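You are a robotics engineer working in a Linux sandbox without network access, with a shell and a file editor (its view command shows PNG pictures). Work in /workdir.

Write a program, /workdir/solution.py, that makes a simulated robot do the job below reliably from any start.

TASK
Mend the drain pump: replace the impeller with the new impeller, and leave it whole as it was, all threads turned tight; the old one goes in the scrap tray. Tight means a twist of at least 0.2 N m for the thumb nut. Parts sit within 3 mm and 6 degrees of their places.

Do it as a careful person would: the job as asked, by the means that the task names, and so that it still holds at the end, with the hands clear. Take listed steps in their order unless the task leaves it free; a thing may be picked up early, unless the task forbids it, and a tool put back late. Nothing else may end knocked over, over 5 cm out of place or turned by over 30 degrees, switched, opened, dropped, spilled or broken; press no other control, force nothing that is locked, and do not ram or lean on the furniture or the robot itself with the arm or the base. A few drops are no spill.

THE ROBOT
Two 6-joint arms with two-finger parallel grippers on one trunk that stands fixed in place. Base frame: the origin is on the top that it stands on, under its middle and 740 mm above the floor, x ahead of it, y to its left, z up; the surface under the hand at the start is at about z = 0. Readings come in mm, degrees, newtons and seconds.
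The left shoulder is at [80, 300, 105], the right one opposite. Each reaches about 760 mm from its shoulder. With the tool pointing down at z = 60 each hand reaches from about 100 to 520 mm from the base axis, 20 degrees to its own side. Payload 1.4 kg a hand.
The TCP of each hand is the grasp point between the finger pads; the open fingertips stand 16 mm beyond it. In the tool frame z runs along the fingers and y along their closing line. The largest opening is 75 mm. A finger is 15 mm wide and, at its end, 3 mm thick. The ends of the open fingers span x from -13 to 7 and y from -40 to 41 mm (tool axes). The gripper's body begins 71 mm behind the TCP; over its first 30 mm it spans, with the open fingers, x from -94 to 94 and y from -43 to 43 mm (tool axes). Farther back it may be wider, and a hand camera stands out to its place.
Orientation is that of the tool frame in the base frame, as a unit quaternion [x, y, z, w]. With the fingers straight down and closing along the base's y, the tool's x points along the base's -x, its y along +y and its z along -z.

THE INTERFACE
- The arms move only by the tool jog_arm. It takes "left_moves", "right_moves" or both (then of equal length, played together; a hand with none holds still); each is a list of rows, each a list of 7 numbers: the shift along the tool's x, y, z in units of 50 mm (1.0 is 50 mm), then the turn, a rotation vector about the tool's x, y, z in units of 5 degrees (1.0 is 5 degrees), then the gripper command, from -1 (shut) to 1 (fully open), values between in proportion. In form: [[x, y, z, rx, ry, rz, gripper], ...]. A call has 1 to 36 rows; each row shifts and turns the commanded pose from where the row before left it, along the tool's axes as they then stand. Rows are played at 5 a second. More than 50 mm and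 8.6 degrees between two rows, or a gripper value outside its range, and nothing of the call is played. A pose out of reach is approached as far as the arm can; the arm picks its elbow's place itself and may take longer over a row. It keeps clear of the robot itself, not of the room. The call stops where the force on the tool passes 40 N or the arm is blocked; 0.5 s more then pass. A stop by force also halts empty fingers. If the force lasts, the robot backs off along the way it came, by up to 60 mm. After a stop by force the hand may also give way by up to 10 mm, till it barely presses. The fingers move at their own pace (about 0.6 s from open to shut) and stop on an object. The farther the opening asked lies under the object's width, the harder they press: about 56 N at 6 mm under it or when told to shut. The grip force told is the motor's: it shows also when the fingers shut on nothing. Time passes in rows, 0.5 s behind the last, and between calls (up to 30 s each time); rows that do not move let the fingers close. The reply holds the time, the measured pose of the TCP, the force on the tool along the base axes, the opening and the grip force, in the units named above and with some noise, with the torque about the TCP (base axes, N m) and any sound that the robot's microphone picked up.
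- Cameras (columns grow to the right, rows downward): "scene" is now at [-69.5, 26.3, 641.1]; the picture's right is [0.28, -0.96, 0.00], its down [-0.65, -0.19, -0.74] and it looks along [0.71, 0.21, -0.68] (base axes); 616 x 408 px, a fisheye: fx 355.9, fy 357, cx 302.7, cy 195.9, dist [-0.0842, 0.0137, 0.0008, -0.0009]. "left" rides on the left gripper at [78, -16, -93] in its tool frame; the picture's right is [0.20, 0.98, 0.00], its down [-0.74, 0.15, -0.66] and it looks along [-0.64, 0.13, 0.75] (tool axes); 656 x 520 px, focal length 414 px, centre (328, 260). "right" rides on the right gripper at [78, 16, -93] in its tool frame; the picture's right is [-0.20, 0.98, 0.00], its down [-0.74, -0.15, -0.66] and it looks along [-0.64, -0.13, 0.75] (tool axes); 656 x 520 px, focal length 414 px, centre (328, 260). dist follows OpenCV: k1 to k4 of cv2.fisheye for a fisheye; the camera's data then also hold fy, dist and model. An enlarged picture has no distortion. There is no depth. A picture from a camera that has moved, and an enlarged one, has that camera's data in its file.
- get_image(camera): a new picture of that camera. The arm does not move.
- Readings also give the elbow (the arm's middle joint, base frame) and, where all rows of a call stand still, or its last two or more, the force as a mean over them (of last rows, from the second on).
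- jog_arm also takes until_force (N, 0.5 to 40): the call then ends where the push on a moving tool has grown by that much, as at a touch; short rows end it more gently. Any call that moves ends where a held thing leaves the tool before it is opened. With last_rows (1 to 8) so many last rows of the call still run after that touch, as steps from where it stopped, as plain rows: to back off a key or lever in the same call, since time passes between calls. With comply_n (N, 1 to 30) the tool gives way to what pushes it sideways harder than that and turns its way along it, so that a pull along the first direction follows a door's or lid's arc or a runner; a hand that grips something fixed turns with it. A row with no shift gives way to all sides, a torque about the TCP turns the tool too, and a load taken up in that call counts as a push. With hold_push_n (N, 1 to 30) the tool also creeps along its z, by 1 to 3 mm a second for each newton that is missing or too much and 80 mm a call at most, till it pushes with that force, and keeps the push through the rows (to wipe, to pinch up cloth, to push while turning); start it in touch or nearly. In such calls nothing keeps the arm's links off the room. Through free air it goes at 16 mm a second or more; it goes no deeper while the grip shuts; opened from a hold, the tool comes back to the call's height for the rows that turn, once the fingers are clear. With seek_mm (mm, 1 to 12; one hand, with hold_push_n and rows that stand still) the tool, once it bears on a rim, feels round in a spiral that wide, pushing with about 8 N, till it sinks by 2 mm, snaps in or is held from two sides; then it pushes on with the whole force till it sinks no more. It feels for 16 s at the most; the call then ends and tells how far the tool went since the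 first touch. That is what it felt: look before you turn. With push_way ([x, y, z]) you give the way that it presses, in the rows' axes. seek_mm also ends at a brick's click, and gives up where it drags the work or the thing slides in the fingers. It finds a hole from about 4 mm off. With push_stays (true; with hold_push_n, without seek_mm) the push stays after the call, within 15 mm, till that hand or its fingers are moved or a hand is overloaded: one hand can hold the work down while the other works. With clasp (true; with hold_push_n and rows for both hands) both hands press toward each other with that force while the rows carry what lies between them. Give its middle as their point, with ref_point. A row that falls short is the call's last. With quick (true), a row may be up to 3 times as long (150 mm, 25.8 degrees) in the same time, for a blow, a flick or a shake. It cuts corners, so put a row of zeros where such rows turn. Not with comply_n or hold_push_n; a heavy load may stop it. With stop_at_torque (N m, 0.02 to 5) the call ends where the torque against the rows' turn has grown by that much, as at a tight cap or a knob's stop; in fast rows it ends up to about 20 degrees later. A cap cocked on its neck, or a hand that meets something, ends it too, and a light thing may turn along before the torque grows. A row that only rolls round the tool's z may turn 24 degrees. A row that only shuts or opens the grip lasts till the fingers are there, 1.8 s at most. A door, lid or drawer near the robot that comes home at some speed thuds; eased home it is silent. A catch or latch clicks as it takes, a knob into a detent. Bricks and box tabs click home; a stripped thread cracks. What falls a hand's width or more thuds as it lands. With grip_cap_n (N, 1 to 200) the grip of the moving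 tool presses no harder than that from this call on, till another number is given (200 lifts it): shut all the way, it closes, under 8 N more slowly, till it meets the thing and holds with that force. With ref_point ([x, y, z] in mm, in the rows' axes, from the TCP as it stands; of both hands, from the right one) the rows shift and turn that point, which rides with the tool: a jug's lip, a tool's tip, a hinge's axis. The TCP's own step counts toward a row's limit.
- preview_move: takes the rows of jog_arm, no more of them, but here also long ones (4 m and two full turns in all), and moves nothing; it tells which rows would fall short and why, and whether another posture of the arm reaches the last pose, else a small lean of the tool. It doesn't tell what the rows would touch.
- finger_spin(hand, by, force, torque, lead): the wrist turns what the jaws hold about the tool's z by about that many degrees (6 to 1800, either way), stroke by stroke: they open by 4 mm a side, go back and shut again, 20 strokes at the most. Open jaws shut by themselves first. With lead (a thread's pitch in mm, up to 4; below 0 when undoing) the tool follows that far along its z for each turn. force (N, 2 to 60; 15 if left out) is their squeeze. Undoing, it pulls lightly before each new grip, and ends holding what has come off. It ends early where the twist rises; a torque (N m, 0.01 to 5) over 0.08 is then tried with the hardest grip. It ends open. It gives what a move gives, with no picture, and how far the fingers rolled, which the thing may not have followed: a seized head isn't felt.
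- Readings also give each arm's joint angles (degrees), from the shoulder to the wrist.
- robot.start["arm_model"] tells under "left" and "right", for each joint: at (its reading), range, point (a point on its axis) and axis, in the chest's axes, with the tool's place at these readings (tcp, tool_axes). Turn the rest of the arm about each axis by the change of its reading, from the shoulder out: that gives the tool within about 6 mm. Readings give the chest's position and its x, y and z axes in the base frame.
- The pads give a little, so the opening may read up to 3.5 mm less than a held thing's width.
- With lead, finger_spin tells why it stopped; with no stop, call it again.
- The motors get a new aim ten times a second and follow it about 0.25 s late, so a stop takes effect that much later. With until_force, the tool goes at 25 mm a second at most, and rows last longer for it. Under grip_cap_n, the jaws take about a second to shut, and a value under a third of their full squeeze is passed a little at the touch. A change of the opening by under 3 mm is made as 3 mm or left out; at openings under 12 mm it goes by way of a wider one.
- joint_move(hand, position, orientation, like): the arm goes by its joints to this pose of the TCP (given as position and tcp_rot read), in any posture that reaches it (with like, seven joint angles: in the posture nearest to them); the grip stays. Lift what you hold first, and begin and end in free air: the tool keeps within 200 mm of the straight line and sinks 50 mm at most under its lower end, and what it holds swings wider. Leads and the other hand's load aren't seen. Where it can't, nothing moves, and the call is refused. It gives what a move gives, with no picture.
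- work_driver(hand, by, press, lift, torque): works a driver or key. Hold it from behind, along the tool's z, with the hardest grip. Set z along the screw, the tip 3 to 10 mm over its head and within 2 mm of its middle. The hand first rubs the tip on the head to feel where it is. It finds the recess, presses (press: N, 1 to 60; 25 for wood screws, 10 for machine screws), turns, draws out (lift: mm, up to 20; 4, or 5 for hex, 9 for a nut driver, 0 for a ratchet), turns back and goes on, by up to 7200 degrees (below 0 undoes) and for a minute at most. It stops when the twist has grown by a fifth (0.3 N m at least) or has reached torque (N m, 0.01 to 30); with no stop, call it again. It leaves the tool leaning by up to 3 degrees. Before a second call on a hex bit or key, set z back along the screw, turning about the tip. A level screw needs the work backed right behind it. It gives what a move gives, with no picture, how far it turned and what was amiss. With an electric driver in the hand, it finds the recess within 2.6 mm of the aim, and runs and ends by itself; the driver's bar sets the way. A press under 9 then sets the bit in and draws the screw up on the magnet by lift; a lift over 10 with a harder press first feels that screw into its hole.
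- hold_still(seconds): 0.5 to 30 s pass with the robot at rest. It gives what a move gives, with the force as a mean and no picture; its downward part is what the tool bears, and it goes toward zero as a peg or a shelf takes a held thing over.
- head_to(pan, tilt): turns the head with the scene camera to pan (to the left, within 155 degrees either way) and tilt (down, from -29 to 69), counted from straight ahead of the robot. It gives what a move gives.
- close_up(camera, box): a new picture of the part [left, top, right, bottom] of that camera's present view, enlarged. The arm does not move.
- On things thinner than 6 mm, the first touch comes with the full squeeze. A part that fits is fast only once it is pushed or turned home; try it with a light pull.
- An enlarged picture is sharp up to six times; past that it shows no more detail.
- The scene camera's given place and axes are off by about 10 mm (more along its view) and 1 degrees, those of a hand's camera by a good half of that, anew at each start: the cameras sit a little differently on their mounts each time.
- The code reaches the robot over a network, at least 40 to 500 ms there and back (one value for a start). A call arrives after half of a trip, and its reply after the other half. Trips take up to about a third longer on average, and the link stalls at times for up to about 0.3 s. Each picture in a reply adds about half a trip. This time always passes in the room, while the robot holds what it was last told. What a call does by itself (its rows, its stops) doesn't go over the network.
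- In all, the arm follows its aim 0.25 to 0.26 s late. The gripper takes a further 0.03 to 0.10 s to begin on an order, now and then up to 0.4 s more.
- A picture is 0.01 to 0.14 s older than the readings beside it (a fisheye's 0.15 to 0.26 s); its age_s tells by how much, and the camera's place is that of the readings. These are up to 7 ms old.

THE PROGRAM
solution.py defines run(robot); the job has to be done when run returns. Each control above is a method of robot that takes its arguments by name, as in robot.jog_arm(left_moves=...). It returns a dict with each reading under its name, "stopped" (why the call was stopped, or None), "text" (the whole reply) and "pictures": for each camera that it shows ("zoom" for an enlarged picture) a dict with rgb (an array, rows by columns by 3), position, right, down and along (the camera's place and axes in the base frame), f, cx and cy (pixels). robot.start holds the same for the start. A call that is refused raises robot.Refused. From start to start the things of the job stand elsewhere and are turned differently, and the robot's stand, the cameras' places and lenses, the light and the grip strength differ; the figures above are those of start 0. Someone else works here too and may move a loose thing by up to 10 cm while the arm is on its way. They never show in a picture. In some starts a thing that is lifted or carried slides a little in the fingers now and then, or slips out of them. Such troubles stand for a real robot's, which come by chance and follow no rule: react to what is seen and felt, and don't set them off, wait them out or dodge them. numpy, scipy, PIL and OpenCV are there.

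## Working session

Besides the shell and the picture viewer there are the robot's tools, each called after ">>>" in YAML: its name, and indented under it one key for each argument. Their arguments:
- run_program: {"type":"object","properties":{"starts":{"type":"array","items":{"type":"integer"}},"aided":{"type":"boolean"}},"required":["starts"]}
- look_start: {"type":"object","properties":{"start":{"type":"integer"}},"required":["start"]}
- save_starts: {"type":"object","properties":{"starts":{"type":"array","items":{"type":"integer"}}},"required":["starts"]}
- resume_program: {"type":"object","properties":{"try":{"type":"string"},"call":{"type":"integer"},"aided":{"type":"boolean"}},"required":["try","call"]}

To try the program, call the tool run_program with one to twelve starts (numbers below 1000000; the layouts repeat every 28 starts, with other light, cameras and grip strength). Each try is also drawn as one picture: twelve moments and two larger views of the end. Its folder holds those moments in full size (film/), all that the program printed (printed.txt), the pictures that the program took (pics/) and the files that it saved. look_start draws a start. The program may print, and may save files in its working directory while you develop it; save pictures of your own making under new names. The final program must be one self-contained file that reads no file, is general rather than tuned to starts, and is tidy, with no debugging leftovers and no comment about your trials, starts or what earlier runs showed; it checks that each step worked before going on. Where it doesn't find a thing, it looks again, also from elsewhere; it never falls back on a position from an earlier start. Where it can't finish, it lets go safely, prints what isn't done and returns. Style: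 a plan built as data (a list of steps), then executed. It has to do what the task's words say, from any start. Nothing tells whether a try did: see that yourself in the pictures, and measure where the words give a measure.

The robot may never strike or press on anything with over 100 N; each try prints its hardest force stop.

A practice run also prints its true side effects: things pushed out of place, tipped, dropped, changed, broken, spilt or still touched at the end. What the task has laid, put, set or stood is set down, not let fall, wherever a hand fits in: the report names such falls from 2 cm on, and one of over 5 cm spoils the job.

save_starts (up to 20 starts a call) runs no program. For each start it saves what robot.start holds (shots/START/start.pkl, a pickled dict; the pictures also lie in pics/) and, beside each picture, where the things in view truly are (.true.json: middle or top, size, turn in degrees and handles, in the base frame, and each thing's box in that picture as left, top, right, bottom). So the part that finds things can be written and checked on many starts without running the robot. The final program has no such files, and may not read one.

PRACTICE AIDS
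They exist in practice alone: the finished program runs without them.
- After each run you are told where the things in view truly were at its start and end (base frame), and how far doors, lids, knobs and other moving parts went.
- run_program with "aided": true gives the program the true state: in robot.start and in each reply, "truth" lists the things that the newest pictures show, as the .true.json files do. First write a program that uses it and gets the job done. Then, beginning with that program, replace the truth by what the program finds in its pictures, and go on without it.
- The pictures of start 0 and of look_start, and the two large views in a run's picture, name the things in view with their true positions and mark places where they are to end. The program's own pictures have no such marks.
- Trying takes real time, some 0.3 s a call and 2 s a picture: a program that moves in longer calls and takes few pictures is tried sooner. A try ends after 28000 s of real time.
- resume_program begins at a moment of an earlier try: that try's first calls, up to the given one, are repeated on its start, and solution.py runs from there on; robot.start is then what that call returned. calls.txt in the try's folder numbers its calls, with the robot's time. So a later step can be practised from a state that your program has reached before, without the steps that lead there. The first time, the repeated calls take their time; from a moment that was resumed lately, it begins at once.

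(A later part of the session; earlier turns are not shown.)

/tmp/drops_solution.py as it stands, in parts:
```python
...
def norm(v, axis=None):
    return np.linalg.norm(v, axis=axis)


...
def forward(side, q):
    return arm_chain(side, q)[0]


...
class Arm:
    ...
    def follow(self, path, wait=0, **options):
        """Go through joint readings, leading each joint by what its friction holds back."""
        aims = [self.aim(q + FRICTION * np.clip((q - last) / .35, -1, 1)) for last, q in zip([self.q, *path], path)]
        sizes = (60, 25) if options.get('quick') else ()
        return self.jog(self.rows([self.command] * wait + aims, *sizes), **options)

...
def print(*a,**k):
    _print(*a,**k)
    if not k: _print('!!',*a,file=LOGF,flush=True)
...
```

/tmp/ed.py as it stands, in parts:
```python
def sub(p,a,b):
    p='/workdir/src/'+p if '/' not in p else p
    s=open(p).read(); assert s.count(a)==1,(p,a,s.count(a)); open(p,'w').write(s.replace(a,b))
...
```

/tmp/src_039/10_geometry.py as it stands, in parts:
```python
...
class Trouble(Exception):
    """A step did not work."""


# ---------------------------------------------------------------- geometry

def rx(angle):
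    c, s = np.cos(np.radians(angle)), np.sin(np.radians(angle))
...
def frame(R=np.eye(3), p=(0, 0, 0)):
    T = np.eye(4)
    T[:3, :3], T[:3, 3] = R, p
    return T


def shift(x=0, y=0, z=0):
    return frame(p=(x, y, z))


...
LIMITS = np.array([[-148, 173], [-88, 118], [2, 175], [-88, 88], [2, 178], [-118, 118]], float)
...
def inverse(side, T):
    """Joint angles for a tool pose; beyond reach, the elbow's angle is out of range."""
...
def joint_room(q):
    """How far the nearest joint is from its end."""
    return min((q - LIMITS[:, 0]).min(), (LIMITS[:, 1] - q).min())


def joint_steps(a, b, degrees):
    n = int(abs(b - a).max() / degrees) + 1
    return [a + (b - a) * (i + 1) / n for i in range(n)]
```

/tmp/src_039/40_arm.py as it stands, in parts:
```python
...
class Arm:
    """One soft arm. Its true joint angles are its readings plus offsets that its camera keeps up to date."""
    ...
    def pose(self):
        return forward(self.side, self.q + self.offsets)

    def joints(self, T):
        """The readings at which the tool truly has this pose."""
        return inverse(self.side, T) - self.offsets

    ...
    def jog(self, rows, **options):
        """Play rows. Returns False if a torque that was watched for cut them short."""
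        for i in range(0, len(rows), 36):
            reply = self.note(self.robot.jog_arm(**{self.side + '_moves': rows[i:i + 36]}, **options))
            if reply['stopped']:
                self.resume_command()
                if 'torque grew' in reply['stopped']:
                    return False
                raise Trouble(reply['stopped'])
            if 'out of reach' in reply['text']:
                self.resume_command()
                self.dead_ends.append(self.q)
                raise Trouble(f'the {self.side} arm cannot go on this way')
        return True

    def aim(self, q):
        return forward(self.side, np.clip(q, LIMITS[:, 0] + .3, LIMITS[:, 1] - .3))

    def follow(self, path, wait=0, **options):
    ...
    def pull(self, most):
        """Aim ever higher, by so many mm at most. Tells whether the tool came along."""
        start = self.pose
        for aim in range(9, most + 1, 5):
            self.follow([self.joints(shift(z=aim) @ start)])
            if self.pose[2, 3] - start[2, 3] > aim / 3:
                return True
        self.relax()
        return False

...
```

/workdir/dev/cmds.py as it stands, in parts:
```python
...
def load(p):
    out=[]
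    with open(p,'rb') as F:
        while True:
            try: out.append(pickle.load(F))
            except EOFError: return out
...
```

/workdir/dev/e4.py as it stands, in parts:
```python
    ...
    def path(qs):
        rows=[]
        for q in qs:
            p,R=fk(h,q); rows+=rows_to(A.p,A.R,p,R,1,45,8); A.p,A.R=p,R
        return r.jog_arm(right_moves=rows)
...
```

```bash
cd /workdir && cat mk.sh dev/dbg.py dev/full.py dev/drops.py dev/offline.py dev/lib.py dev/ed.py; ls dev
```

```text
#!/bin/bash
# mk.sh [python line] : src + logging harness (+ a line such as 'UNTIL=6' or 'RESUME="/workdir/runs/../step4.pkl"')
cd /workdir; cat src/*.py dev/dbg.py dev/full.py > solution.py; for l in "$@"; do echo "$l" >> solution.py; done
python -c "import ast;ast.parse(open('solution.py').read())"
# development only: logging, overlays
import pickle, sys, time, os
np.set_printoptions(precision=2,suppress=True,linewidth=200)
LOGF=open('log.txt','a') if os.path.basename(os.getcwd()).count('_start') else sys.stdout
def log(*a): print(*a,file=LOGF,flush=True)
def overlay(pic,edges_at,fit,scale=1):
    im=cv2.resize((255*(pic.rgb/255.)**.8).astype('uint8'),None,fx=scale,fy=scale,interpolation=cv2.INTER_CUBIC)
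    e=edges_at(fit.pose)
    if len(e.points):
        g,w=pic.match(e,2); ok=(norm(g-e.pixels,1)<1)&(w>0)
        for p,o in zip(e.pixels,ok): cv2.circle(im,tuple(int(x) for x in ((p+.5)*scale-.5)*16),12,(0,255,0) if o else (255,0,255),-1,cv2.LINE_AA,4)
    return im
class Rec:
    n=0; truth=None
    def __init__(s,robot):
        s.r=robot; s.start=robot.start; s.Refused=robot.Refused; s.calls=[]; s.last=robot.start; s.truth=robot.start.get('truth')
    def __getattr__(s,name):
        def f(**k):
            try: r=getattr(s.r,name)(**k)
            except s.Refused as e:
                log('REFUSED',name,e); raise
            Rec.n+=1
            e={a:b for a,b in r.items() if a!='pictures'}
            if r.get('truth'): s.truth=r['truth']
            with open('calls.pkl','ab') as F: pickle.dump((Rec.n,name,k,e),F)
            h=k.get('hand') or ('left' if 'left_moves' in k else 'right' if 'right_moves' in k else None)
            opts={a:b for a,b in k.items() if not a.endswith('moves') and a not in('hand','position','orientation')}
            if h and h+'_position' in r:
                extra=[l for l in r['text'].split('\n') if not l.startswith(('t:','left_','right_','chest','head pan')) and 'joints allow' not in l]
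                log(f"#{Rec.n} t{r['t']} {name[:6]} {h[0]} n{len(k.get(h+'_moves',[]))}",r[h+'_position'],'F',r[h+'_force'],r[h+'_moment'],'w',r[h+'_width'],r[h+'_grip_force'],opts or '',*extra)
                s.last=r
            else: log(f'#{Rec.n}',name,opts)
            for p in r.get('pictures',{}).values(): p['n']=Rec.n
            return r
        return f
_init=Picture.__init__
def _i(s,d,*a): _init(s,d,*a); s.n=d.get('n',0); s.k=0; s.data=d
Picture.__init__=_i
_fit=Picture.fit
def _f(s,edges_at,expected,cov,*a,**k):
    t=time.time(); f=_fit(s,edges_at,expected,cov,*a,**k); s.k+=1
    log(f'   fit {s.n}.{s.k} {sys._getframe(1).f_code.co_name} score {f.score:.2f} n {f.count} moved',untwist(inv(expected)@f.pose),'sd',np.sqrt(np.diag(f.cov)),f'{time.time()-t:.1f}s')
    if LOGF is not sys.stdout: cv2.imwrite(f'fit{s.n:04d}_{s.k}.jpg',overlay(s,edges_at,f)[...,::-1],[1,92])
    return f
Picture.fit=_f
def true(robot,name): return [t for t in robot.truth if t['name']==name]
def tell(robot,*names):
    log('   TRUTH',[(t['name'],t['centre'],t['yaw'],t['tilt']) for t in robot.truth if 'centre' in t and any(n in t['name'] for n in names)])
def keep(name,**k): pickle.dump(k,open(name+'.pkl','wb'))
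def keep_view(name,arm,pic,**k): keep(name,data=pic.data,camera=pic.camera,hidden=pic.hidden,eye=arm.eye,pose=arm.pose,width=arm.width,**k)
def save_arm(name,*arms,**k): keep(name,arms=[{a:b for a,b in x.__dict__.items() if a!='robot'} for x in arms],n=Rec.n,**k); log('SAVED',name,'at call',Rec.n)
def load_arm(path,robot):
    d=pickle.load(open(path,'rb')); out=[]
    for a in d['arms']: x=Arm.__new__(Arm); x.__dict__.update(a); x.robot=robot; out.append(x)
    Rec.n=d['n']; return out,d
def pumpshape(n):
    parts=[BASE,moved(VOLUTE,shift(z=65)),moved(CHAMBER,shift(z=95)),moved(NUT,shift(STUD,0,125)),moved(NUT,shift(-STUD,0,125))]
    return sum(parts[:n],[])

# development harness
_attempt,_run=attempt,run
def state(m): return dict(arms=[{a:b for a,b in x.__dict__.items() if a!='robot'} for x in m.arms],things={n:dict(at=t.at,on=None if t.on is None else getattr(t.on,'side',None) or t.on.name,last_seen=t.last_seen,not_at=t.not_at,tipped=t.tipped) for n,t in m.things.items()},head_error=m.head_error,table_end=m.table_end,n=Rec.n)
def restore(robot,path):
    d=pickle.load(open(path,'rb')); m=Mechanic.__new__(Mechanic); m.robot=robot; m.things=the_things(); m.pump=m.things['pump']; m.head_error=d['head_error']; m.table_end=d['table_end']; m.arms=[]; m.setbacks=0; m.chance=np.random.default_rng(0); m.head_error=m.head_error if m.head_error.ndim==2 else shift(*m.head_error)
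    for a in d['arms']: x=Arm.__new__(Arm); x.play=np.zeros(6); x.dead_ends=[]; x.__dict__.update(a); x.robot=robot; m.arms.append(x)
    for n,t in d['things'].items():
        m.things[n].tip(t.get('tipped',0)); m.things[n].__dict__.update(t); m.things[n].on={None:None,'left':m.arms[0],'right':m.arms[1],**m.things}[t['on']]
    Rec.n=d['n']; return m
_print=print
def print(*a,**k):
    _print(*a,**k)
    if not k: _print('!!',*a,file=LOGF,flush=True)
def attempt(m,step):
    i=PLAN.index(step) if step in PLAN else 99; keep(f'step{i}',**state(m)); log(f'==== STEP {i} {in_words(step)} at call {Rec.n} t{m.robot.last["t"]} wall {time.time()-T0:.0f}')
    ok=_attempt(m,step)
    log('   BELIEF',[(n[:9],t.pose[:3,3].round(1).tolist(),round(heading(t.pose))) for n,t in m.things.items() if t.at is not None]); log('   offsets',[a.offsets for a in m.arms])
    if m.robot.truth: tell(m.robot,'')
    return ok
def traced(cls,*names):
    for name in names:
        def wrapit(f,name):
            def g(s,*a,**k):
                log('  >',name,*[getattr(x,'name',None) or getattr(x,'side','') for x in a]); r=f(s,*a,**k)
                if name in('gauge','check_grip') :
                    for t in s.things.values():
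                        if t.on in s.arms and t.seat is not None and name=='gauge': log('    miss',untwist(inv(s.pump.at@t.seat.pose)@t.pose))
                elif name=='check_seat': log('  < seat',round(r,2),round(a[2].rise,2),[(t['centre'],t['yaw']) for t in s.robot.truth or [] if t['name'][-3:]==a[2].name[-3:] and t['centre'][2]>50])
                elif isinstance(r,(float,bool,tuple)): log('  <',name,[getattr(x,'side',x) if not isinstance(x,np.ndarray) else (x[:3,3].round(0),round(heading(x))) for x in r] if isinstance(r,tuple) else r)
                return r
            g.__name__=name; return g
        setattr(cls,name,wrapit(getattr(cls,name),name))
traced(Mechanic,'come_down','lift_off','carry','let_go','set_down','line_up','slip_on','press_home','withdraw','recover','gauge','check_seat','choose_grasp','choose_spin','choose_strokes','search_view','choose_righting','stand_up')
_follow=Arm.follow
def _fo(s,path,*a,**k):
    q0=s.q.copy(); r=_follow(s,path,*a,**k)
    with open('follow.pkl','ab') as F: pickle.dump(dict(n=Rec.n,side=s.side,q0=q0,path=path,q=s.q,cmd=inverse(s.side,s.command),opening=s.opening,width=s.width,opts=k,who=sys._getframe(1).f_code.co_name),F)
    return r
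Arm.follow=_fo
_sight=Arm.sight
def _si(s,picture,shape,place,*a,**k):
    o=s.offsets.copy(); fit,p=_sight(s,picture,shape,place,*a,**k)
    with open('sight.pkl','ab') as F: pickle.dump(dict(n=Rec.n,side=s.side,q=s.q,before=o,offsets=s.offsets,fit=tuple(fit),place=p,eye=s.eye,solids=len(shape),width=s.width,opening=s.opening),F)
    return fit,p
Arm.sight=_si
T0=time.time()
RESUME=None; UNTIL=99
def run(robot):
    r=Rec(robot)
    if RESUME is None and UNTIL==99: return _run(r)
    m=restore(r,RESUME) if RESUME else Mechanic(r); k=int(RESUME.split('step')[-1][:-4]) if RESUME else 0
    for step in PLAN[k:UNTIL]:
        if not attempt(m,step): print('GAVE UP'); return
    keep(f'step{UNTIL}',**state(m)); log('END at call',Rec.n)

def drop(m,t):
    rng=np.random.default_rng(Rec.n); seat=m.pump.at@t.seat.pose
    m.take(t,seat,(0,)); arm=t.on
    goal=shift(z=m.lift(seat))@seat@inv(t.at)
    q=arm.joints(goal)
    if joint_room(q)<3: q=m.resting(arm)
    m.rest(m.other(arm)); way=m.way(arm,q)
    ok=[i for i,q in enumerate(way) if norm((forward(arm.side,q)-m.pump.at)[:2,3])>115] or [0]
    k=rng.choice(ok); rows=arm.rows([arm.aim(q) for q in way[:k+4]])
    for r in rows[k:]: r[6]=1.
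    arm.opening=OPEN; h=forward(arm.side,way[min(k+1,len(way)-1)])[2,3]
    arm.jog(rows); t.lose(); m.robot.hold_still(seconds=1); m.withdraw(arm); m.rest(arm); m.height=h
def run(robot):
    r=Rec(robot); m=Mechanic(r)
    for step in PLAN[:10]:
        if not attempt(m,step): print('GAVE UP'); return
    live={'volute':'pump volute','lint chamber':'lint chamber'}; out=[]
    for k in range(7):
        for name,true_name in list(live.items()):
            if time.time()-T0>3300: break
            if not attempt(m,(drop,name)): live.pop(name); continue
            r.head_to(pan=0,tilt=60); r.get_image(camera='scene')
            x=[x for x in r.truth if x['name']==true_name]
            out.append((name[:3],round(m.height),x[0]['tilt'] if x else None)); log('DROP',out[-1],x)
            if not x or x[0]['tilt']>8: live.pop(name); keep(f'fallen_{name[:3]}',**state(m)); _print('FALLEN',Rec.n,x)
    keep('end',**state(m)); _print(out,'END',Rec.n)
import sys; sys.path.insert(0,'/workdir/dev'); from lib import *
def restore(path):
    d=pickle.load(open(path,'rb')); m=Mechanic.__new__(Mechanic); m.robot=None; m.things=the_things(); m.pump=m.things['pump']; m.head_error=d['head_error']; m.table_end=d['table_end']; m.arms=[]; m.setbacks=0; m.chance=np.random.default_rng(0); m.head_error=m.head_error if m.head_error.ndim==2 else shift(*m.head_error)
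    for a in d['arms']: x=Arm.__new__(Arm); x.play=np.zeros(6); x.dead_ends=[]; x.__dict__.update(a); x.robot=None; m.arms.append(x)
    for n,t in d['things'].items():
        m.things[n].tip(t.get('tipped',0)); m.things[n].__dict__.update(t); m.things[n].on={None:None,'left':m.arms[0],'right':m.arms[1],**m.things}[t['on']]
    return m
import glob,sys
_src=''.join(open(f).read() for f in sorted(glob.glob('/workdir/src/*.py')))
exec(compile(_src,'src','exec'))
import pickle,time,os,json
from PIL import Image
np.set_printoptions(precision=2,suppress=True,linewidth=200)
def overlay(pic,edges_at,T,scale=1):
    im=cv2.resize((255*(pic.rgb/255.)**.8).astype('uint8'),None,fx=scale,fy=scale,interpolation=cv2.INTER_CUBIC)
    e=edges_at(T)
    if len(e.points):
        g,w=pic.match(e,2); ok=(norm(g-e.pixels,1)<1)&(w>0)
        for p,o in zip(e.pixels,ok): cv2.circle(im,tuple(int(x) for x in ((p+.5)*scale-.5)*16),12,(0,255,0) if o else (255,0,255),-1,cv2.LINE_AA,4)
    return im
def view(path):
    d=pickle.load(open(path,'rb')); p=Picture(d['data']); p.camera=d['camera']; p.hidden=d['hidden']; p.d=d; return p
def loadpic(png):
    d=json.load(open(png[:-4]+'.json')); d['rgb']=np.array(Image.open(png).convert('RGB')); return d
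def sheet(ims,out,cols=3):
    h=max(i.shape[0] for i in ims); w=max(i.shape[1] for i in ims); M=np.zeros((h*((len(ims)+cols-1)//cols),w*cols,3),'uint8')
    for k,i in enumerate(ims): M[k//cols*h:k//cols*h+i.shape[0],k%cols*w:k%cols*w+i.shape[1]]=i
    Image.fromarray(M).save(out)
def sub(p,a,b):
    p='/workdir/src/'+p if '/' not in p else p
    s=open(p).read(); assert s.count(a)==1,(p,a,s.count(a)); open(p,'w').write(s.replace(a,b))
def cut(p,a,b,new):
    p='/workdir/src/'+p if '/' not in p else p
    s=open(p).read(); assert s.count(a)==1,(p,a,s.count(a)); i=s.index(a); j=s.index(b,i+1); open(p,'w').write(s[:i]+new+s[j:])
__pycache__
armview.py
base0.py
bundle.py
bundle2.py
calls.py
changes.py
cmds.py
dbg.py
drift.py
drop.py
drops.py
e1.py
e10.py
e11.py
e12.py
e13.py
e14.py
e15.py
e16.py
e17.py
e18.py
e19.py
e2.py
e20.py
e21.py
e3.py
e4.py
e5.py
e6.py
e7.py
e8.py
e9.py
ed.py
fitguard.py
fric.py
full.py
guard.pkl
handset.pkl
hdr.py
kin.py
lagmean.py
lib.py
mates.py
mkhand.py
mkset.py
model0.py
moves.py
offline.py
replay.py
searchset.pkl
searchset.py
servo.py
slips.py
stiff.py
survey
t_bare.py
t_first.py
t_flip.py
t_flip2.py
t_forms.py
t_grip.py
t_guard.py
t_hand.py
t_junk.py
t_map.py
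t_plan.py
t_right.py
t_spots.py
t_tip.py
t_tray.py
t_tray2.py
tight.py
vis0.py
vis1.py
x0.py
```

```bash
cd /workdir && ls runs | tail -30; grep -n -m1 "stopped" runs/040_start21/printed.txt; head -30 runs/040_start21/printed.txt; for r in 041 042 043; do echo == $r; head -40 runs/${r}_start21/log.txt 2>/dev/null | cut -c1-220; head -30 runs/${r}_start21/printed.txt | cut -c1-220; done
```

```text
039_start121
039_start122
039_start124
039_start126
039_start127
039_start67
040_start18
040_start19
040_start20
040_start21
040_start22
040_start23
040_start24
040_start25
040_start26
040_start27
041_start21
042_start21
043_start21
044_start0
044_start12
044_start15
044_start20
044_start22
044_start23
044_start24
044_start25
044_start26
044_start5
045_start20
1:unscrew second thumb nut: stopped in row 3 (right hand): the force on the tool passed its limit at 40 N (the readings are from after the stop); the commanded pose is now the measured one
unscrew second thumb nut: stopped in row 3 (right hand): the force on the tool passed its limit at 40 N (the readings are from after the stop); the commanded pose is now the measured one
unscrew second thumb nut: stopped in row 1 (right hand): the force on the tool passed its limit at 40 N (the readings are from after the stop); the commanded pose is now the measured one
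unscrew second thumb nut: stopped in row 1 (right hand): the force on the tool passed its limit at 40 N (the readings are from after the stop); the commanded pose is now the measured one
unscrew second thumb nut: stopped in row 1 (right hand): the force on the tool passed its limit at 40 N (the readings are from after the stop); the commanded pose is now the measured one
unscrew second thumb nut: stopped in row 1 (right hand): the force on the tool passed its limit at 40 N (the readings are from after the stop); the commanded pose is now the measured one
unscrew second thumb nut: stopped in row 1 (right hand): the force on the tool passed its limit at 40 N (the readings are from after the stop); the commanded pose is now the measured one
unscrew second thumb nut: stopped in row 1 (right hand): the force on the tool passed its limit at 40 N (the readings are from after the stop); the commanded pose is now the measured one
unscrew second thumb nut: stopped in row 1 (right hand): the force on the tool passed its limit at 40 N (the readings are from after the stop); the commanded pose is now the measured one
unscrew second thumb nut: stopped in row 1 (right hand): the force on the tool passed its limit at 40 N (the readings are from after the stop); the commanded pose is now the measured one
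unscrew second thumb nut: stopped in row 1 (right hand): the force on the tool passed its limit at 40 N (the readings are from after the stop); the commanded pose is now the measured one
unscrew second thumb nut: stopped in row 1 (right hand): the force on the tool passed its limit at 40 N (the readings are from after the stop); the commanded pose is now the measured one
unscrew second thumb nut: stopped in row 1 (right hand): the force on the tool passed its limit at 40 N (the readings are from after the stop); the commanded pose is now the measured one
recover: stopped in row 1 (right hand): the force on the tool passed its limit at 40 N (the readings are from after the stop); the commanded pose is now the measured one
recover: stopped in row 1 (right hand): the force on the tool passed its limit at 40 N (the readings are from after the stop); the commanded pose is now the measured one
recover: stopped in row 1 (right hand): the force on the tool passed its limit at 40 N (the readings are from after the stop); the commanded pose is now the measured one
recover: stopped in row 1 (right hand): the force on the tool passed its limit at 40 N (the readings are from after the stop); the commanded pose is now the measured one
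recover: stopped in row 1 (right hand): the force on the tool passed its limit at 40 N (the readings are from after the stop); the commanded pose is now the measured one
recover: stopped in row 1 (right hand): the force on the tool passed its limit at 40 N (the readings are from after the stop); the commanded pose is now the measured one
recover: stopped in row 1 (right hand): the force on the tool passed its limit at 40 N (the readings are from after the stop); the commanded pose is now the measured one
recover: stopped in row 1 (right hand): the force on the tool passed its limit at 40 N (the readings are from after the stop); the commanded pose is now the measured one
recover: stopped in row 1 (right hand): the force on the tool passed its limit at 40 N (the readings are from after the stop); the commanded pose is now the measured one
recover: stopped in row 1 (right hand): the force on the tool passed its limit at 40 N (the readings are from after the stop); the commanded pose is now the measured one
recover: stopped in row 1 (right hand): the force on the tool passed its limit at 40 N (the readings are from after the stop); the commanded pose is now the measured one
recover: stopped in row 1 (right hand): the force on the tool passed its limit at 40 N (the readings are from after the stop); the commanded pose is now the measured one
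Not done: unscrew second thumb nut; set aside second thumb nut; set aside lint chamber; set aside volute; scrap old impeller, scrap tray; fit new impeller; fit volute; fit lint chamber; run down first thumb nut; run down second thumb nut; tighten second thumb nut; tighten first thumb nut
== 041
start 421.1 [246.8, 31.9, 159.1] F [-10.5, -17.0, -12.7] [1.3, -0.85, 0.15] w 24.6 None None [([251.0, 5.0, 142.0], -156.0, 1)]
Traceback (most recent call last):
  File "solution.py", line 1769, in run
    robot.get_image(camera='right'); show('img',robot.get_image(camera='right'))
                                     ~~~~^^^^^^^^^^^^^^^^^^^^^^^^^^^^^^^^^^^^^^^
  File "solution.py", line 1759, in show
    print(tag,r['t'],r['right_position'],'F',r['right_force'],r['right_moment'],'w',r['right_width'],r['stopped'],r.get('heard'),[(t['centre'],t['yaw'],t['tilt']) for t in r.get('truth') or [] if t['name']=='thumb nut' a
              ~^^^^^
KeyError: 't'
== 042
start 421.1 [246.8, 31.9, 159.1] F [-10.5, -17.0, -12.7] [1.3, -0.85, 0.15] w 24.6 [62.4, 18.5, 0.0, 74.5, 82.6, 79.6, -103.7] None None
get_ [([251.0, 5.0, 142.0], -156.0, 1)]
hold 422.9 [246.4, 32.1, 159.3] F [-7.6, -12.5, -8.8] [1.27, -0.75, 0.17] w 24.6 [62.5, 18.4, 0.0, 74.5, 82.5, 79.6, -103.6] None None
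join 423.7 [246.8, 33.1, 159.4] F [0.9, 1.2, 1.0] [0.16, -0.15, 0.01] w 24.6 [62.5, 18.4, 0.0, 74.6, 82.2, 79.6, -103.2] None None
get_ [([251.0, 5.0, 142.0], -157.0, 1)]
jog_ 424.6 [246.9, 32.0, 159.5] F [-3.4, -5.0, -5.5] [0.49, -0.28, 0.06] w 24.6 [62.5, 18.4, 0.0, 74.5, 82.5, 79.7, -103.2] None None
get_ [([251.0, 5.0, 142.0], -156.0, 1)]
jog_ 425.6 [246.9, 31.7, 159.3] F [-7.5, -12.3, -8.4] [1.44, -0.96, 0.11] w 24.6 [62.5, 18.6, 0.0, 74.2, 82.6, 79.6, -101.9] None None
get_ [([251.0, 5.0, 142.0], -158.0, 1)]
jog_ 426.5 [246.7, 31.7, 159.3] F [-14.2, -22.1, -16.5] [2.48, -1.49, 0.2] w 24.6 [62.5, 18.7, 0.0, 74.1, 82.6, 79.5, -101.3] None None
get_ [([251.0, 5.0, 142.0], -159.0, 2)]
jog_ 427.6 [247.2, 32.3, 158.4] F [0.2, 0.9, 0.9] [0.05, -0.06, -0.04] w 24.6 [62.5, 18.8, 0.0, 74.1, 82.1, 79.5, -99.3] stopped in row 1 (right hand): the force on the tool passed its limit at 40 N (the readings are fro
join 428.4 [246.8, 32.4, 158.3] F [-0.3, 0.1, -0.1] [-0.01, 0.01, 0.0] w 24.6 [62.5, 18.8, 0.0, 74.1, 82.1, 79.6, -99.5] None None
stopped in row 1 (right hand): the force on the tool passed its limit at 40 N (the readings are from after the stop); the commanded pose is now the measured one
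== 043
start 421.1 [246.8, 31.9, 159.1] F [-10.5, -17.0, -12.7] [1.3, -0.85, 0.15] w 24.6 [62.4, 18.5, 0.0, 74.5, 82.6, 79.6, -103.7] None None
get_ [([251.0, 5.0, 142.0], -156.0, 1)]
hold 422.9 [246.4, 32.1, 159.3] F [-7.6, -12.5, -8.8] [1.27, -0.75, 0.17] w 24.6 [62.5, 18.4, 0.0, 74.5, 82.5, 79.6, -103.6] None None
join 423.7 [246.8, 33.1, 159.4] F [0.9, 1.2, 1.0] [0.16, -0.15, 0.01] w 24.6 [62.5, 18.4, 0.0, 74.6, 82.2, 79.6, -103.2] None None
get_ [([251.0, 5.0, 142.0], -157.0, 1)]
jog_ 424.8 [247.7, 32.9, 160.0] F [-0.8, -0.6, -2.7] [0.12, -0.07, 0.01] w 24.6 [62.5, 18.4, 0.0, 74.5, 82.2, 79.8, -103.2] None None
get_ [([251.0, 5.0, 142.0], -157.0, 1)]
jog_ 426.0 [249.1, 33.9, 165.4] F [0.3, -0.3, -3.8] [-0.05, 0.03, -0.04] w 24.6 [62.5, 18.0, 0.0, 73.9, 82.2, 80.1, -103.0] None None
get_ [([251.0, 6.0, 147.0], -157.0, 1)]
```

```bash
cd /workdir && cat > dev/lifts.py <<'EOF'
import sys,glob,pickle
sys.path.insert(0,'/workdir/dev'); from lib import *
def loadall(p):
    out=[]
    with open(p,'rb') as F:
        while True:
            try: out.append(pickle.load(F))
            except EOFError: return out
rows=[]
for d in sorted(glob.glob('/workdir/runs/03[89]_start*')):
    F=loadall(d+'/follow.pkl')
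    for i,f in enumerate(F):
        if f['who']=='pull' and i+1<len(F) and F[i+1]['who']=='line':
            g=F[i+1]; s=f['side']
            z=lambda q: forward(s,q)[2,3]
            if z(g['path'][-1])-z(g['q0'])>8: rows.append((round(f['width']),z(f['q0']),z(f['path'][-1])-z(f['q']),z(g['path'][-1])-z(g['q']),norm((forward(s,g['path'][-1])-forward(s,g['q']))[:2,3])))
r=np.array(rows)
for name,m in (('nut',(r[:,0]>20)&(r[:,0]<30)&(r[:,1]>90)),('housing',(r[:,0]>45)&(r[:,1]>50)),('imp',(r[:,0]<20)&(r[:,1]>50)),('table',r[:,1]<50)):
    print(name,m.sum(),'lag after pull',np.percentile(r[m,2],[0,10,50,90,100]),'after line',np.percentile(r[m,3],[0,10,50,90,100]),'side',np.percentile(r[m,4],[50,90,100]))
EOF
python dev/lifts.py
```

```text
nut 46 lag after pull [-1.98 -0.3   1.36  3.25  4.11] after line [-1.26 -0.56  1.    3.12  3.8 ] side [ 6.76  9.89 11.42]
housing 46 lag after pull [-0.8  -0.05  1.73  2.8   3.5 ] after line [0.77 1.13 1.88 2.7  3.44] side [1.41 2.29 3.45]
imp 26 lag after pull [-0.52 -0.26  2.26  6.45  9.25] after line [-1.52 -0.16  0.95  1.75  2.47] side [0.84 1.84 2.44]
table 118 lag after pull [-1.79  0.11  1.72  4.03  5.03] after line [-1.09  0.46  1.93  4.    7.6 ] side [1.49 2.44 3.7 ]
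```

```bash
cd /workdir && cat > dev/lifts2.py <<'EOF'
import sys,glob,pickle
sys.path.insert(0,'/workdir/dev'); from lib import *
def loadall(p):
    out=[]
    with open(p,'rb') as F:
        while True:
            try: out.append(pickle.load(F))
            except EOFError: return out
for d in sorted(glob.glob('/workdir/runs/039_start*'))[:8]:
    F=loadall(d+'/follow.pkl')
    for i,f in enumerate(F):
        if f['who']=='pull' and i+1<len(F) and F[i+1]['who']=='line' and 20<f['width']<30 and forward(f['side'],f['q0'])[2,3]>90:
            g=F[i+1]; s=f['side']
            P=lambda q: forward(s,q)[:3,3]
            print(d[-8:],g['n'],s[0],'q-path',g['q']-g['path'][-1],'q-cmd',g['q']-g['cmd'],'dpos',P(g['q'])-P(g['path'][-1]),'moved',P(g['q'])-P(f['q0']))
            h=F[i+2]; print('      next',h['who'],h['n'],h['q']-h['path'][-1],P(h['q'])-P(h['path'][-1]))
EOF
python dev/lifts2.py; cat dev/cmds.py | head -30
```

```text
start112 116 l q-path [ 0.   -0.    0.24 -1.09  0.14  0.04] q-cmd [ 0.   -0.28  0.79 -0.69  0.27  0.12] dpos [ 2.97 -2.5  -0.93] moved [ 2.6 -2.9 18.6]
      next travel 118 [-0.1   0.12  0.15 -0.13 -0.12 -0.12] [ 0.1   0.32 -1.15]
start112 214 l q-path [-0.01  0.37 -0.16 -1.41  0.05  0.05] q-cmd [-0.01 -0.17  0.39 -0.24  0.05  0.  ] dpos [ 4.02 -5.73 -1.24] moved [ 3.4 -6.1 18.5]
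      next travel 216 [-0.46 -0.07  0.17  0.09 -0.26 -0.31] [-0.58  1.51 -0.45]
start114 168 l q-path [-0.02  0.08  0.01 -1.95  0.2  -0.11] q-cmd [-0.09 -0.05  0.56 -0.39  0.34 -0.21] dpos [ 5.42 -6.35 -0.28] moved [ 5.3 -6.2 19.4]
      next travel 171 [-0.24  0.15 -0.24  0.19 -0.23 -0.29] [0.69 0.34 0.33]
start114 257 l q-path [ 0.11  0.17  0.1  -1.79  0.1   0.04] q-cmd [ 0.11 -0.26  0.65 -0.52  0.28  0.04] dpos [ 3.23 -6.69 -1.12] moved [ 2.6 -6.9 18.9]
      next travel 259 [-0.13  0.27 -0.32  0.33 -0.05 -0.07] [0.25 0.24 0.54]
start115 93 l q-path [ 0.25 -0.17  0.84 -2.89  0.01  0.24] q-cmd [ 0.27 -0.77  1.39 -0.64  0.18  0.33] dpos [ 6.27 -6.93 -3.17] moved [ 5.5 -7.9 16.4]
      next travel 95 [ 0.34 -0.13  0.5  -0.55  0.24  0.26] [-0.98 -0.11 -1.7 ]
start115 202 l q-path [-0.27 -0.23  0.2  -1.38 -0.18 -0.15] q-cmd [-0.27 -0.56  0.75 -0.17 -0.18 -0.16] dpos [ 3.72 -3.43  0.35] moved [ 4.8 -2.6 19.9]
      next travel 204 [-0.38  0.06 -0.52  0.18 -0.05 -0.45] [1.98 0.63 2.08]
start117 95 l q-path [-0.12 -0.2   0.84 -1.19 -0.15  0.03] q-cmd [-0.12 -0.57  1.39 -0.84 -0.15  0.09] dpos [ 1.86 -0.75 -2.88] moved [ 1.8 -1.3 16.4]
      next travel 98 [0.35 0.19 0.42 0.14 0.04 0.06] [-1.83  2.31 -2.19]
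start117 187 l q-path [-0.14  0.23 -0.1  -1.2  -0.02 -0.14] q-cmd [-0.17 -0.24  0.45 -0.46 -0.02 -0.14] dpos [ 4.69 -3.24 -0.52] moved [ 4.5 -3.5 19.4]
      next travel 190 [-0.15 -0.17  0.14  0.3  -0.04  0.01] [-1.91  0.42  0.12]
start119 90 l q-path [-0.34 -0.1   0.61 -1.39 -0.01 -0.15] q-cmd [-0.35 -0.59  1.16 -0.8   0.09 -0.15] dpos [ 3.73 -1.53 -2.09] moved [ 3.8 -1.6 17.6]
      next travel 92 [ 0.13 -0.17  0.24 -0.3  -0.09  0.14] [-0.85 -0.35 -0.41]
start119 190 l q-path [-0.05  0.24 -0.32 -1.4   0.01  0.06] q-cmd [-0.05 -0.11  0.23 -0.34  0.03  0.08] dpos [ 4.32 -5.98  0.07] moved [ 3.7 -6.3 19.9]
      next travel 192 [-0.1   0.17  0.13 -0.4  -0.07  0.05] [ 1.   -0.17 -1.22]
start120 103 l q-path [-0.03  0.18  0.23 -0.34  0.14  0.03] q-cmd [-0.07 -0.32  0.78 -0.49  0.22  0.02] dpos [ 1.04 -0.14 -1.87] moved [ 1.1 -0.2 17.5]
      next travel 106 [-0.06 -0.02  0.56 -0.59  0.49  0.  ] [ 1.55  0.77 -2.31]
start120 207 l q-path [ 0.04 -0.1   0.4  -2.32  0.11 -0.08] q-cmd [ 0.03 -0.7   0.95 -0.4   0.17 -0.08] dpos [ 4.88 -6.91 -0.99] moved [ 4.8 -6.8 18.9]
      next travel 209 [-0.25 -0.09 -0.1   0.27  0.1  -0.4 ] [-0.    1.65  0.69]
start121 138 r q-path [ 0.36  0.42  0.02 -1.92 -0.02  0.46] q-cmd [ 0.44 -0.02  0.57 -0.59 -0.02  0.56] dpos [ 1.18  8.34 -1.35] moved [ 1.6  9.  18.4]
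      next travel 140 [ 0.23  0.09  0.48 -0.32  0.29  0.48] [-1.39 -0.64 -2.39]
start121 221 r q-path [-0.03  0.03  0.05 -2.51 -0.07 -0.07] q-cmd [-0.03 -0.31  0.6  -0.6  -0.07 -0.07] dpos [ 1.26 10.55 -0.46] moved [ 2.1 10.7 19.5]
      next travel 223 [-0.11 -0.   -0.03  0.07 -0.24  0.01] [-0.23  0.23  0.17]
start122 85 l q-path [-0.1   0.19  0.43 -0.63 -0.   -0.04] q-cmd [-0.19 -0.41  0.98 -0.33  0.04 -0.07] dpos [ 1.52 -0.26 -2.48] moved [ 1.6 -0.3 16.9]
      next travel 88 [-0.55  0.06 -0.11  0.49 -0.07 -0.43] [-1.44  2.23  0.38]
start122 178 l q-path [-0.08 -0.11  0.59 -1.7   0.04 -0.08] q-cmd [-0.15 -0.54  1.14 -0.22  0.04 -0.08] dpos [ 3.94 -3.23 -2.03] moved [ 3.8 -3.4 17.4]
      next travel 181 [-0.37  0.22 -0.06  0.03  0.13 -0.05] [-0.65  1.64 -0.44]
import sys,pickle,numpy as np
sys.path.insert(0,'/workdir/dev')
import glob
src=''.join(open(f).read() for f in sorted(glob.glob('/workdir/src/*.py')))
exec(src)
np.set_printoptions(precision=2,suppress=True,linewidth=200)
def load(p):
    out=[]
    with open(p,'rb') as F:
        while True:
            try: out.append(pickle.load(F))
            except EOFError: return out
def series(d):
    """(n, side, command joints, reached joints, rows, reply)"""
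    cmd={}; out=[]
    for n,name,k,e in load(d+'/calls.pkl'):
        if name=='joint_move':
            s=k['hand']; cmd[s]=frame(Rotation.from_quat(k['orientation']).as_matrix(),k['position'])
        elif name=='jog_arm':
            s='left' if 'left_moves' in k else 'right'
            if s not in cmd: continue
            for r in k[s+'_moves']: cmd[s]=cmd[s]@twist(np.array(r[:6])*[50,50,50,5,5,5])
        else: continue
        q=inverse(s,frame(Rotation.from_quat(e[s+'_tcp_rot']).as_matrix(),e[s+'_position']))
        out.append((n,s,inverse(s,cmd[s]),q,len(k.get(s+'_moves',[])),e))
    return out
if __name__=='__main__':
    a,b=int(sys.argv[2]),int(sys.argv[3]); last={}
    for n,s,c,q,rows,e in series(sys.argv[1]):
        if a<=n<=b and s in last: print(n,s[0],rows,'asked',c-last[s],'went',q-last[s],'lag',c-q, np.array(e[s+'_position']))
```

```bash
cd /workdir && cat >> dev/lifts2.py <<'EOF'
print()
for d in sorted(glob.glob('/workdir/runs/039_start*'))[:8]:
    F=loadall(d+'/follow.pkl')
    for i,f in enumerate(F):
        if f['who']=='pull' and i+1<len(F) and F[i+1]['who']=='line' and 20<f['width']<30 and forward(f['side'],f['q0'])[2,3]>90:
            g=F[i+1]; print(f['q0'],g['path'][-1],g['q'])
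EOF
python dev/lifts2.py | tail -17; tail -12 runs/040_start21/calls.txt | cut -c1-200; grep -n "" runs/040_start21/calls.txt | sed -n 200,216p | cut -c1-200
```

```text
[ 46.05   1.44  95.94  83.59  99.24 105.43] [ 46.16   2.1   90.77  88.1   99.24 105.43] [ 46.16   2.1   91.01  87.01  99.38 105.47]
[56.5  17.65 76.47 83.93 99.36 90.3 ] [56.59 18.7  70.48 88.86 99.31 90.24] [56.58 19.07 70.32 87.46 99.36 90.28]
[ 54.21  -4.37 101.44  84.75  99.18 101.93] [ 54.21  -3.7   96.29  89.26  99.18 101.87] [ 54.19  -3.62  96.31  87.31  99.38 101.77]
[61.38 11.95 84.17 84.16 94.69 99.86] [61.5  12.76 78.55 88.96 94.69 99.84] [61.61 12.93 78.65 87.18 94.79 99.87]
[40.32  2.94 95.08 85.42 96.23 92.97] [40.58  3.58 89.91 89.95 96.23 92.97] [40.83  3.41 90.75 87.06 96.24 93.2 ]
[ 56.11  18.    75.83  84.01 102.42  67.08] [ 55.87  19.05  69.89  88.91 102.38  67.02] [ 55.59  18.82  70.09  87.53 102.2   66.87]
[ 22.37 -11.69 108.51  83.76  96.93  91.92] [ 22.46 -10.99 103.52  88.05  96.86  91.92] [ 22.34 -11.19 104.37  86.86  96.71  91.95]
[ 40.77   0.33  97.47  83.87  96.3  100.3 ] [ 40.77   0.97  92.26  88.44  96.2  100.24] [ 40.62   1.2   92.16  87.24  96.18 100.1 ]
[ 46.44   1.52  95.89  83.75 100.64 100.56] [ 46.44   2.2   90.67  88.29 100.64 100.54] [ 46.1    2.09  91.28  86.9  100.63 100.39]
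[ 56.51  18.73  75.26  83.78 100.39  78.07] [ 56.63  19.79  69.21  88.76 100.39  78.07] [ 56.58  20.03  68.89  87.36 100.4   78.14]
[ 41.63   0.81  97.17  83.09  94.66 103.58] [ 41.63   1.43  92.09  87.54  94.66 103.52] [ 41.6    1.61  92.32  87.21  94.8  103.56]
[55.28 18.48 75.44 84.62 99.38 83.38] [55.28 19.53 69.4  89.61 99.38 83.35] [55.33 19.44 69.8  87.3  99.49 83.28]
[ 73.38 -23.25 116.01  84.9   77.65 -61.39] [ 73.38 -22.1  110.73  89.03  77.73 -61.33] [ 73.75 -21.68 110.75  87.11  77.71 -60.87]
[ 82.98  -4.49 102.15  85.09  81.31 -96.31] [ 82.88  -3.79  96.94  89.61  81.44 -96.3 ] [ 82.85  -3.76  96.99  87.1   81.38 -96.37]
[ 23.27 -13.36 109.03  83.71  95.81  93.42] [ 23.27 -12.58 103.96  88.    95.81  93.36] [ 23.17 -12.39 104.39  87.37  95.81  93.32]
[ 45.05   1.14  95.78  84.69 100.09  98.27] [ 45.05   1.83  90.61  89.18 100.01  98.27] [ 44.97   1.72  91.2   87.48 100.05  98.19]
285 493.4 s jog_arm
286 494.2 s jog_arm
287 495.0 s jog_arm
288 495.8 s jog_arm
289 496.6 s jog_arm
290 497.4 s jog_arm
291 498.2 s jog_arm
292 499.0 s jog_arm
293 500.0 s jog_arm
294 501.6 s jog_arm
295 501.7 s get_image
296 507.5 s jog_arm
200:200 409.8 s jog_arm
201:201 410.6 s jog_arm
202:202 411.4 s jog_arm
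203:203 415.0 s jog_arm
204:204 415.1 s get_image
205:205 416.7 s jog_arm
206:206 417.7 s jog_arm
207:207 420.3 s jog_arm
208:208 421.1 s jog_arm
209:209 422.5 s jog_arm
210:210 423.3 s joint_move
211:211 424.3 s jog_arm
212:212 425.3 s jog_arm
213:213 426.1 s joint_move
214:214 427.0 s jog_arm
215:215 428.1 s jog_arm
216:216 428.9 s joint_move
```

```bash
cd /workdir && cp -r src /tmp/src_final_1
cat > /tmp/e1.py <<'EOF'
from ed import *
sub('10_geometry.py','''    """A step did not work."""
''','''    """A step did not work."""


class Blocked(Trouble):
    """Something held an arm back."""
''')
sub('40_arm.py',"raise Trouble(reply['stopped'])","raise Blocked(reply['stopped'])")
sub('40_arm.py','''        return forward(self.side, np.clip(q, LIMITS[:, 0] + .3, LIMITS[:, 1] - .3))
''','''        """The pose to command for these readings. With the wrist at its end, the tool leans rather than strays."""
        place = forward(self.side, q)[:3, 3]
        for _ in range(4):
            if joint_room(q) < .3:
                q = inverse(self.side, frame(forward(self.side, within_limits(q))[:3, :3], place))
        return forward(self.side, within_limits(q))
''')
sub('10_geometry.py','''def joint_steps(''','''def within_limits(q):
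    return np.clip(q, LIMITS[:, 0] + .3, LIMITS[:, 1] - .3)


def joint_steps(''')
sub('40_arm.py','''        for aim in range(9, most + 1, 5):
            self.follow([self.joints(shift(z=aim) @ start)])
            if self.pose[2, 3] - start[2, 3] > aim / 3:
                return True
''','''        with suppress(Blocked):
            for aim in range(9, most + 1, 5):
                self.follow([self.joints(shift(z=aim) @ start)])
                if self.pose[2, 3] - start[2, 3] > aim / 3:
                    return True
''')
EOF
PYTHONPATH=dev python /tmp/e1.py && cat > /tmp/t1.py <<'EOF'
import sys; sys.path.insert(0,'/workdir/dev'); from lib import *
a=Arm.__new__(Arm)
rng=np.random.default_rng(0)
for side,q in (('right',[82.88,-3.79,96.94,90.2,81.44,-96.3]),('left',[56.59,18.7,70.48,89.5,99.31,90.24]),('left',[56.59,60,20,92,99.31,90.24]),('left',[56.59,18.7,70.48,80,99.31,121]),('left',[30,70,1,80,90,0]),('left',[30,70,10,89,90,0]),('left',[30,70,15,95,90,0]),('left',[30,-30,130,95,90,0]),('left',[30,-30,130,110,90,0]),('left',[30,30,-43,40,90,0])):
    a.side=side; q=np.array(q,float); T=a.aim(q); print(q,inverse(side,T),'stray',(T-forward(side,q))[:3,3],'old',(forward(side,within_limits(q))-forward(side,q))[:3,3])
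EOF
python /tmp/t1.py
```

```text
[ 82.88  -3.79  96.94  90.2   81.44 -96.3 ] [ 82.88  -6.33  99.2   87.7   81.44 -96.3 ] stray [0. 0. 0.] old [ 1.32 10.6  -0.18]
[56.59 18.7  70.48 89.5  99.31 90.24] [56.59 16.77 73.11 86.99 99.31 90.24] stray [-0.  0. -0.] old [ 4.24 -6.42  0.3 ]
[56.59 60.   20.   92.   99.31 90.24] [56.59 47.47 44.41 75.82 99.31 90.24] stray [0. 0. 0.] old [  9.97 -15.11   3.26]
[ 56.59  18.7   70.48  80.    99.31 121.  ] [ 56.4   19.27  69.56  80.31  99.27 117.51] stray [ 0. -0.  0.] old [-2.21  1.11 -0.61]
[30. 70.  1. 80. 90.  0.] [30.   72.31 25.22 75.98 90.   -0.  ] stray [ -45.46   26.24 -131.36] old [-1.93  1.12 -6.55]
[30. 70. 10. 89. 90.  0.] [30.   59.79 30.45 77.46 90.    0.  ] stray [-0. -0. -0.] old [ 4.8  -2.77  0.12]
[30. 70. 15. 95. 90.  0.] [30.   50.57 51.51 70.62 90.    0.  ] stray [ 0. -0. -0.] old [ 26.74 -15.44  -3.67]
[ 30. -30. 130.  95.  90.   0.] [ 30.   -52.37 130.88  87.7   90.    -0.  ] stray [16.07 -9.28  0.39] old [ 25.01 -14.44 -11.54]
[ 30. -30. 130. 110.  90.   0.] [ 66.97 -56.39 121.63  87.7   78.74 -29.29] stray [ 34.35 -80.82  11.61] old [ 71.35 -41.2  -46.19]
[ 30.  30. -43.  40.  90.   0.] [30.   -4.51 25.22 75.98 90.    0.  ] stray [  66.11  -38.17 -206.12] old [ 249.08 -143.81 -149.11]
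```

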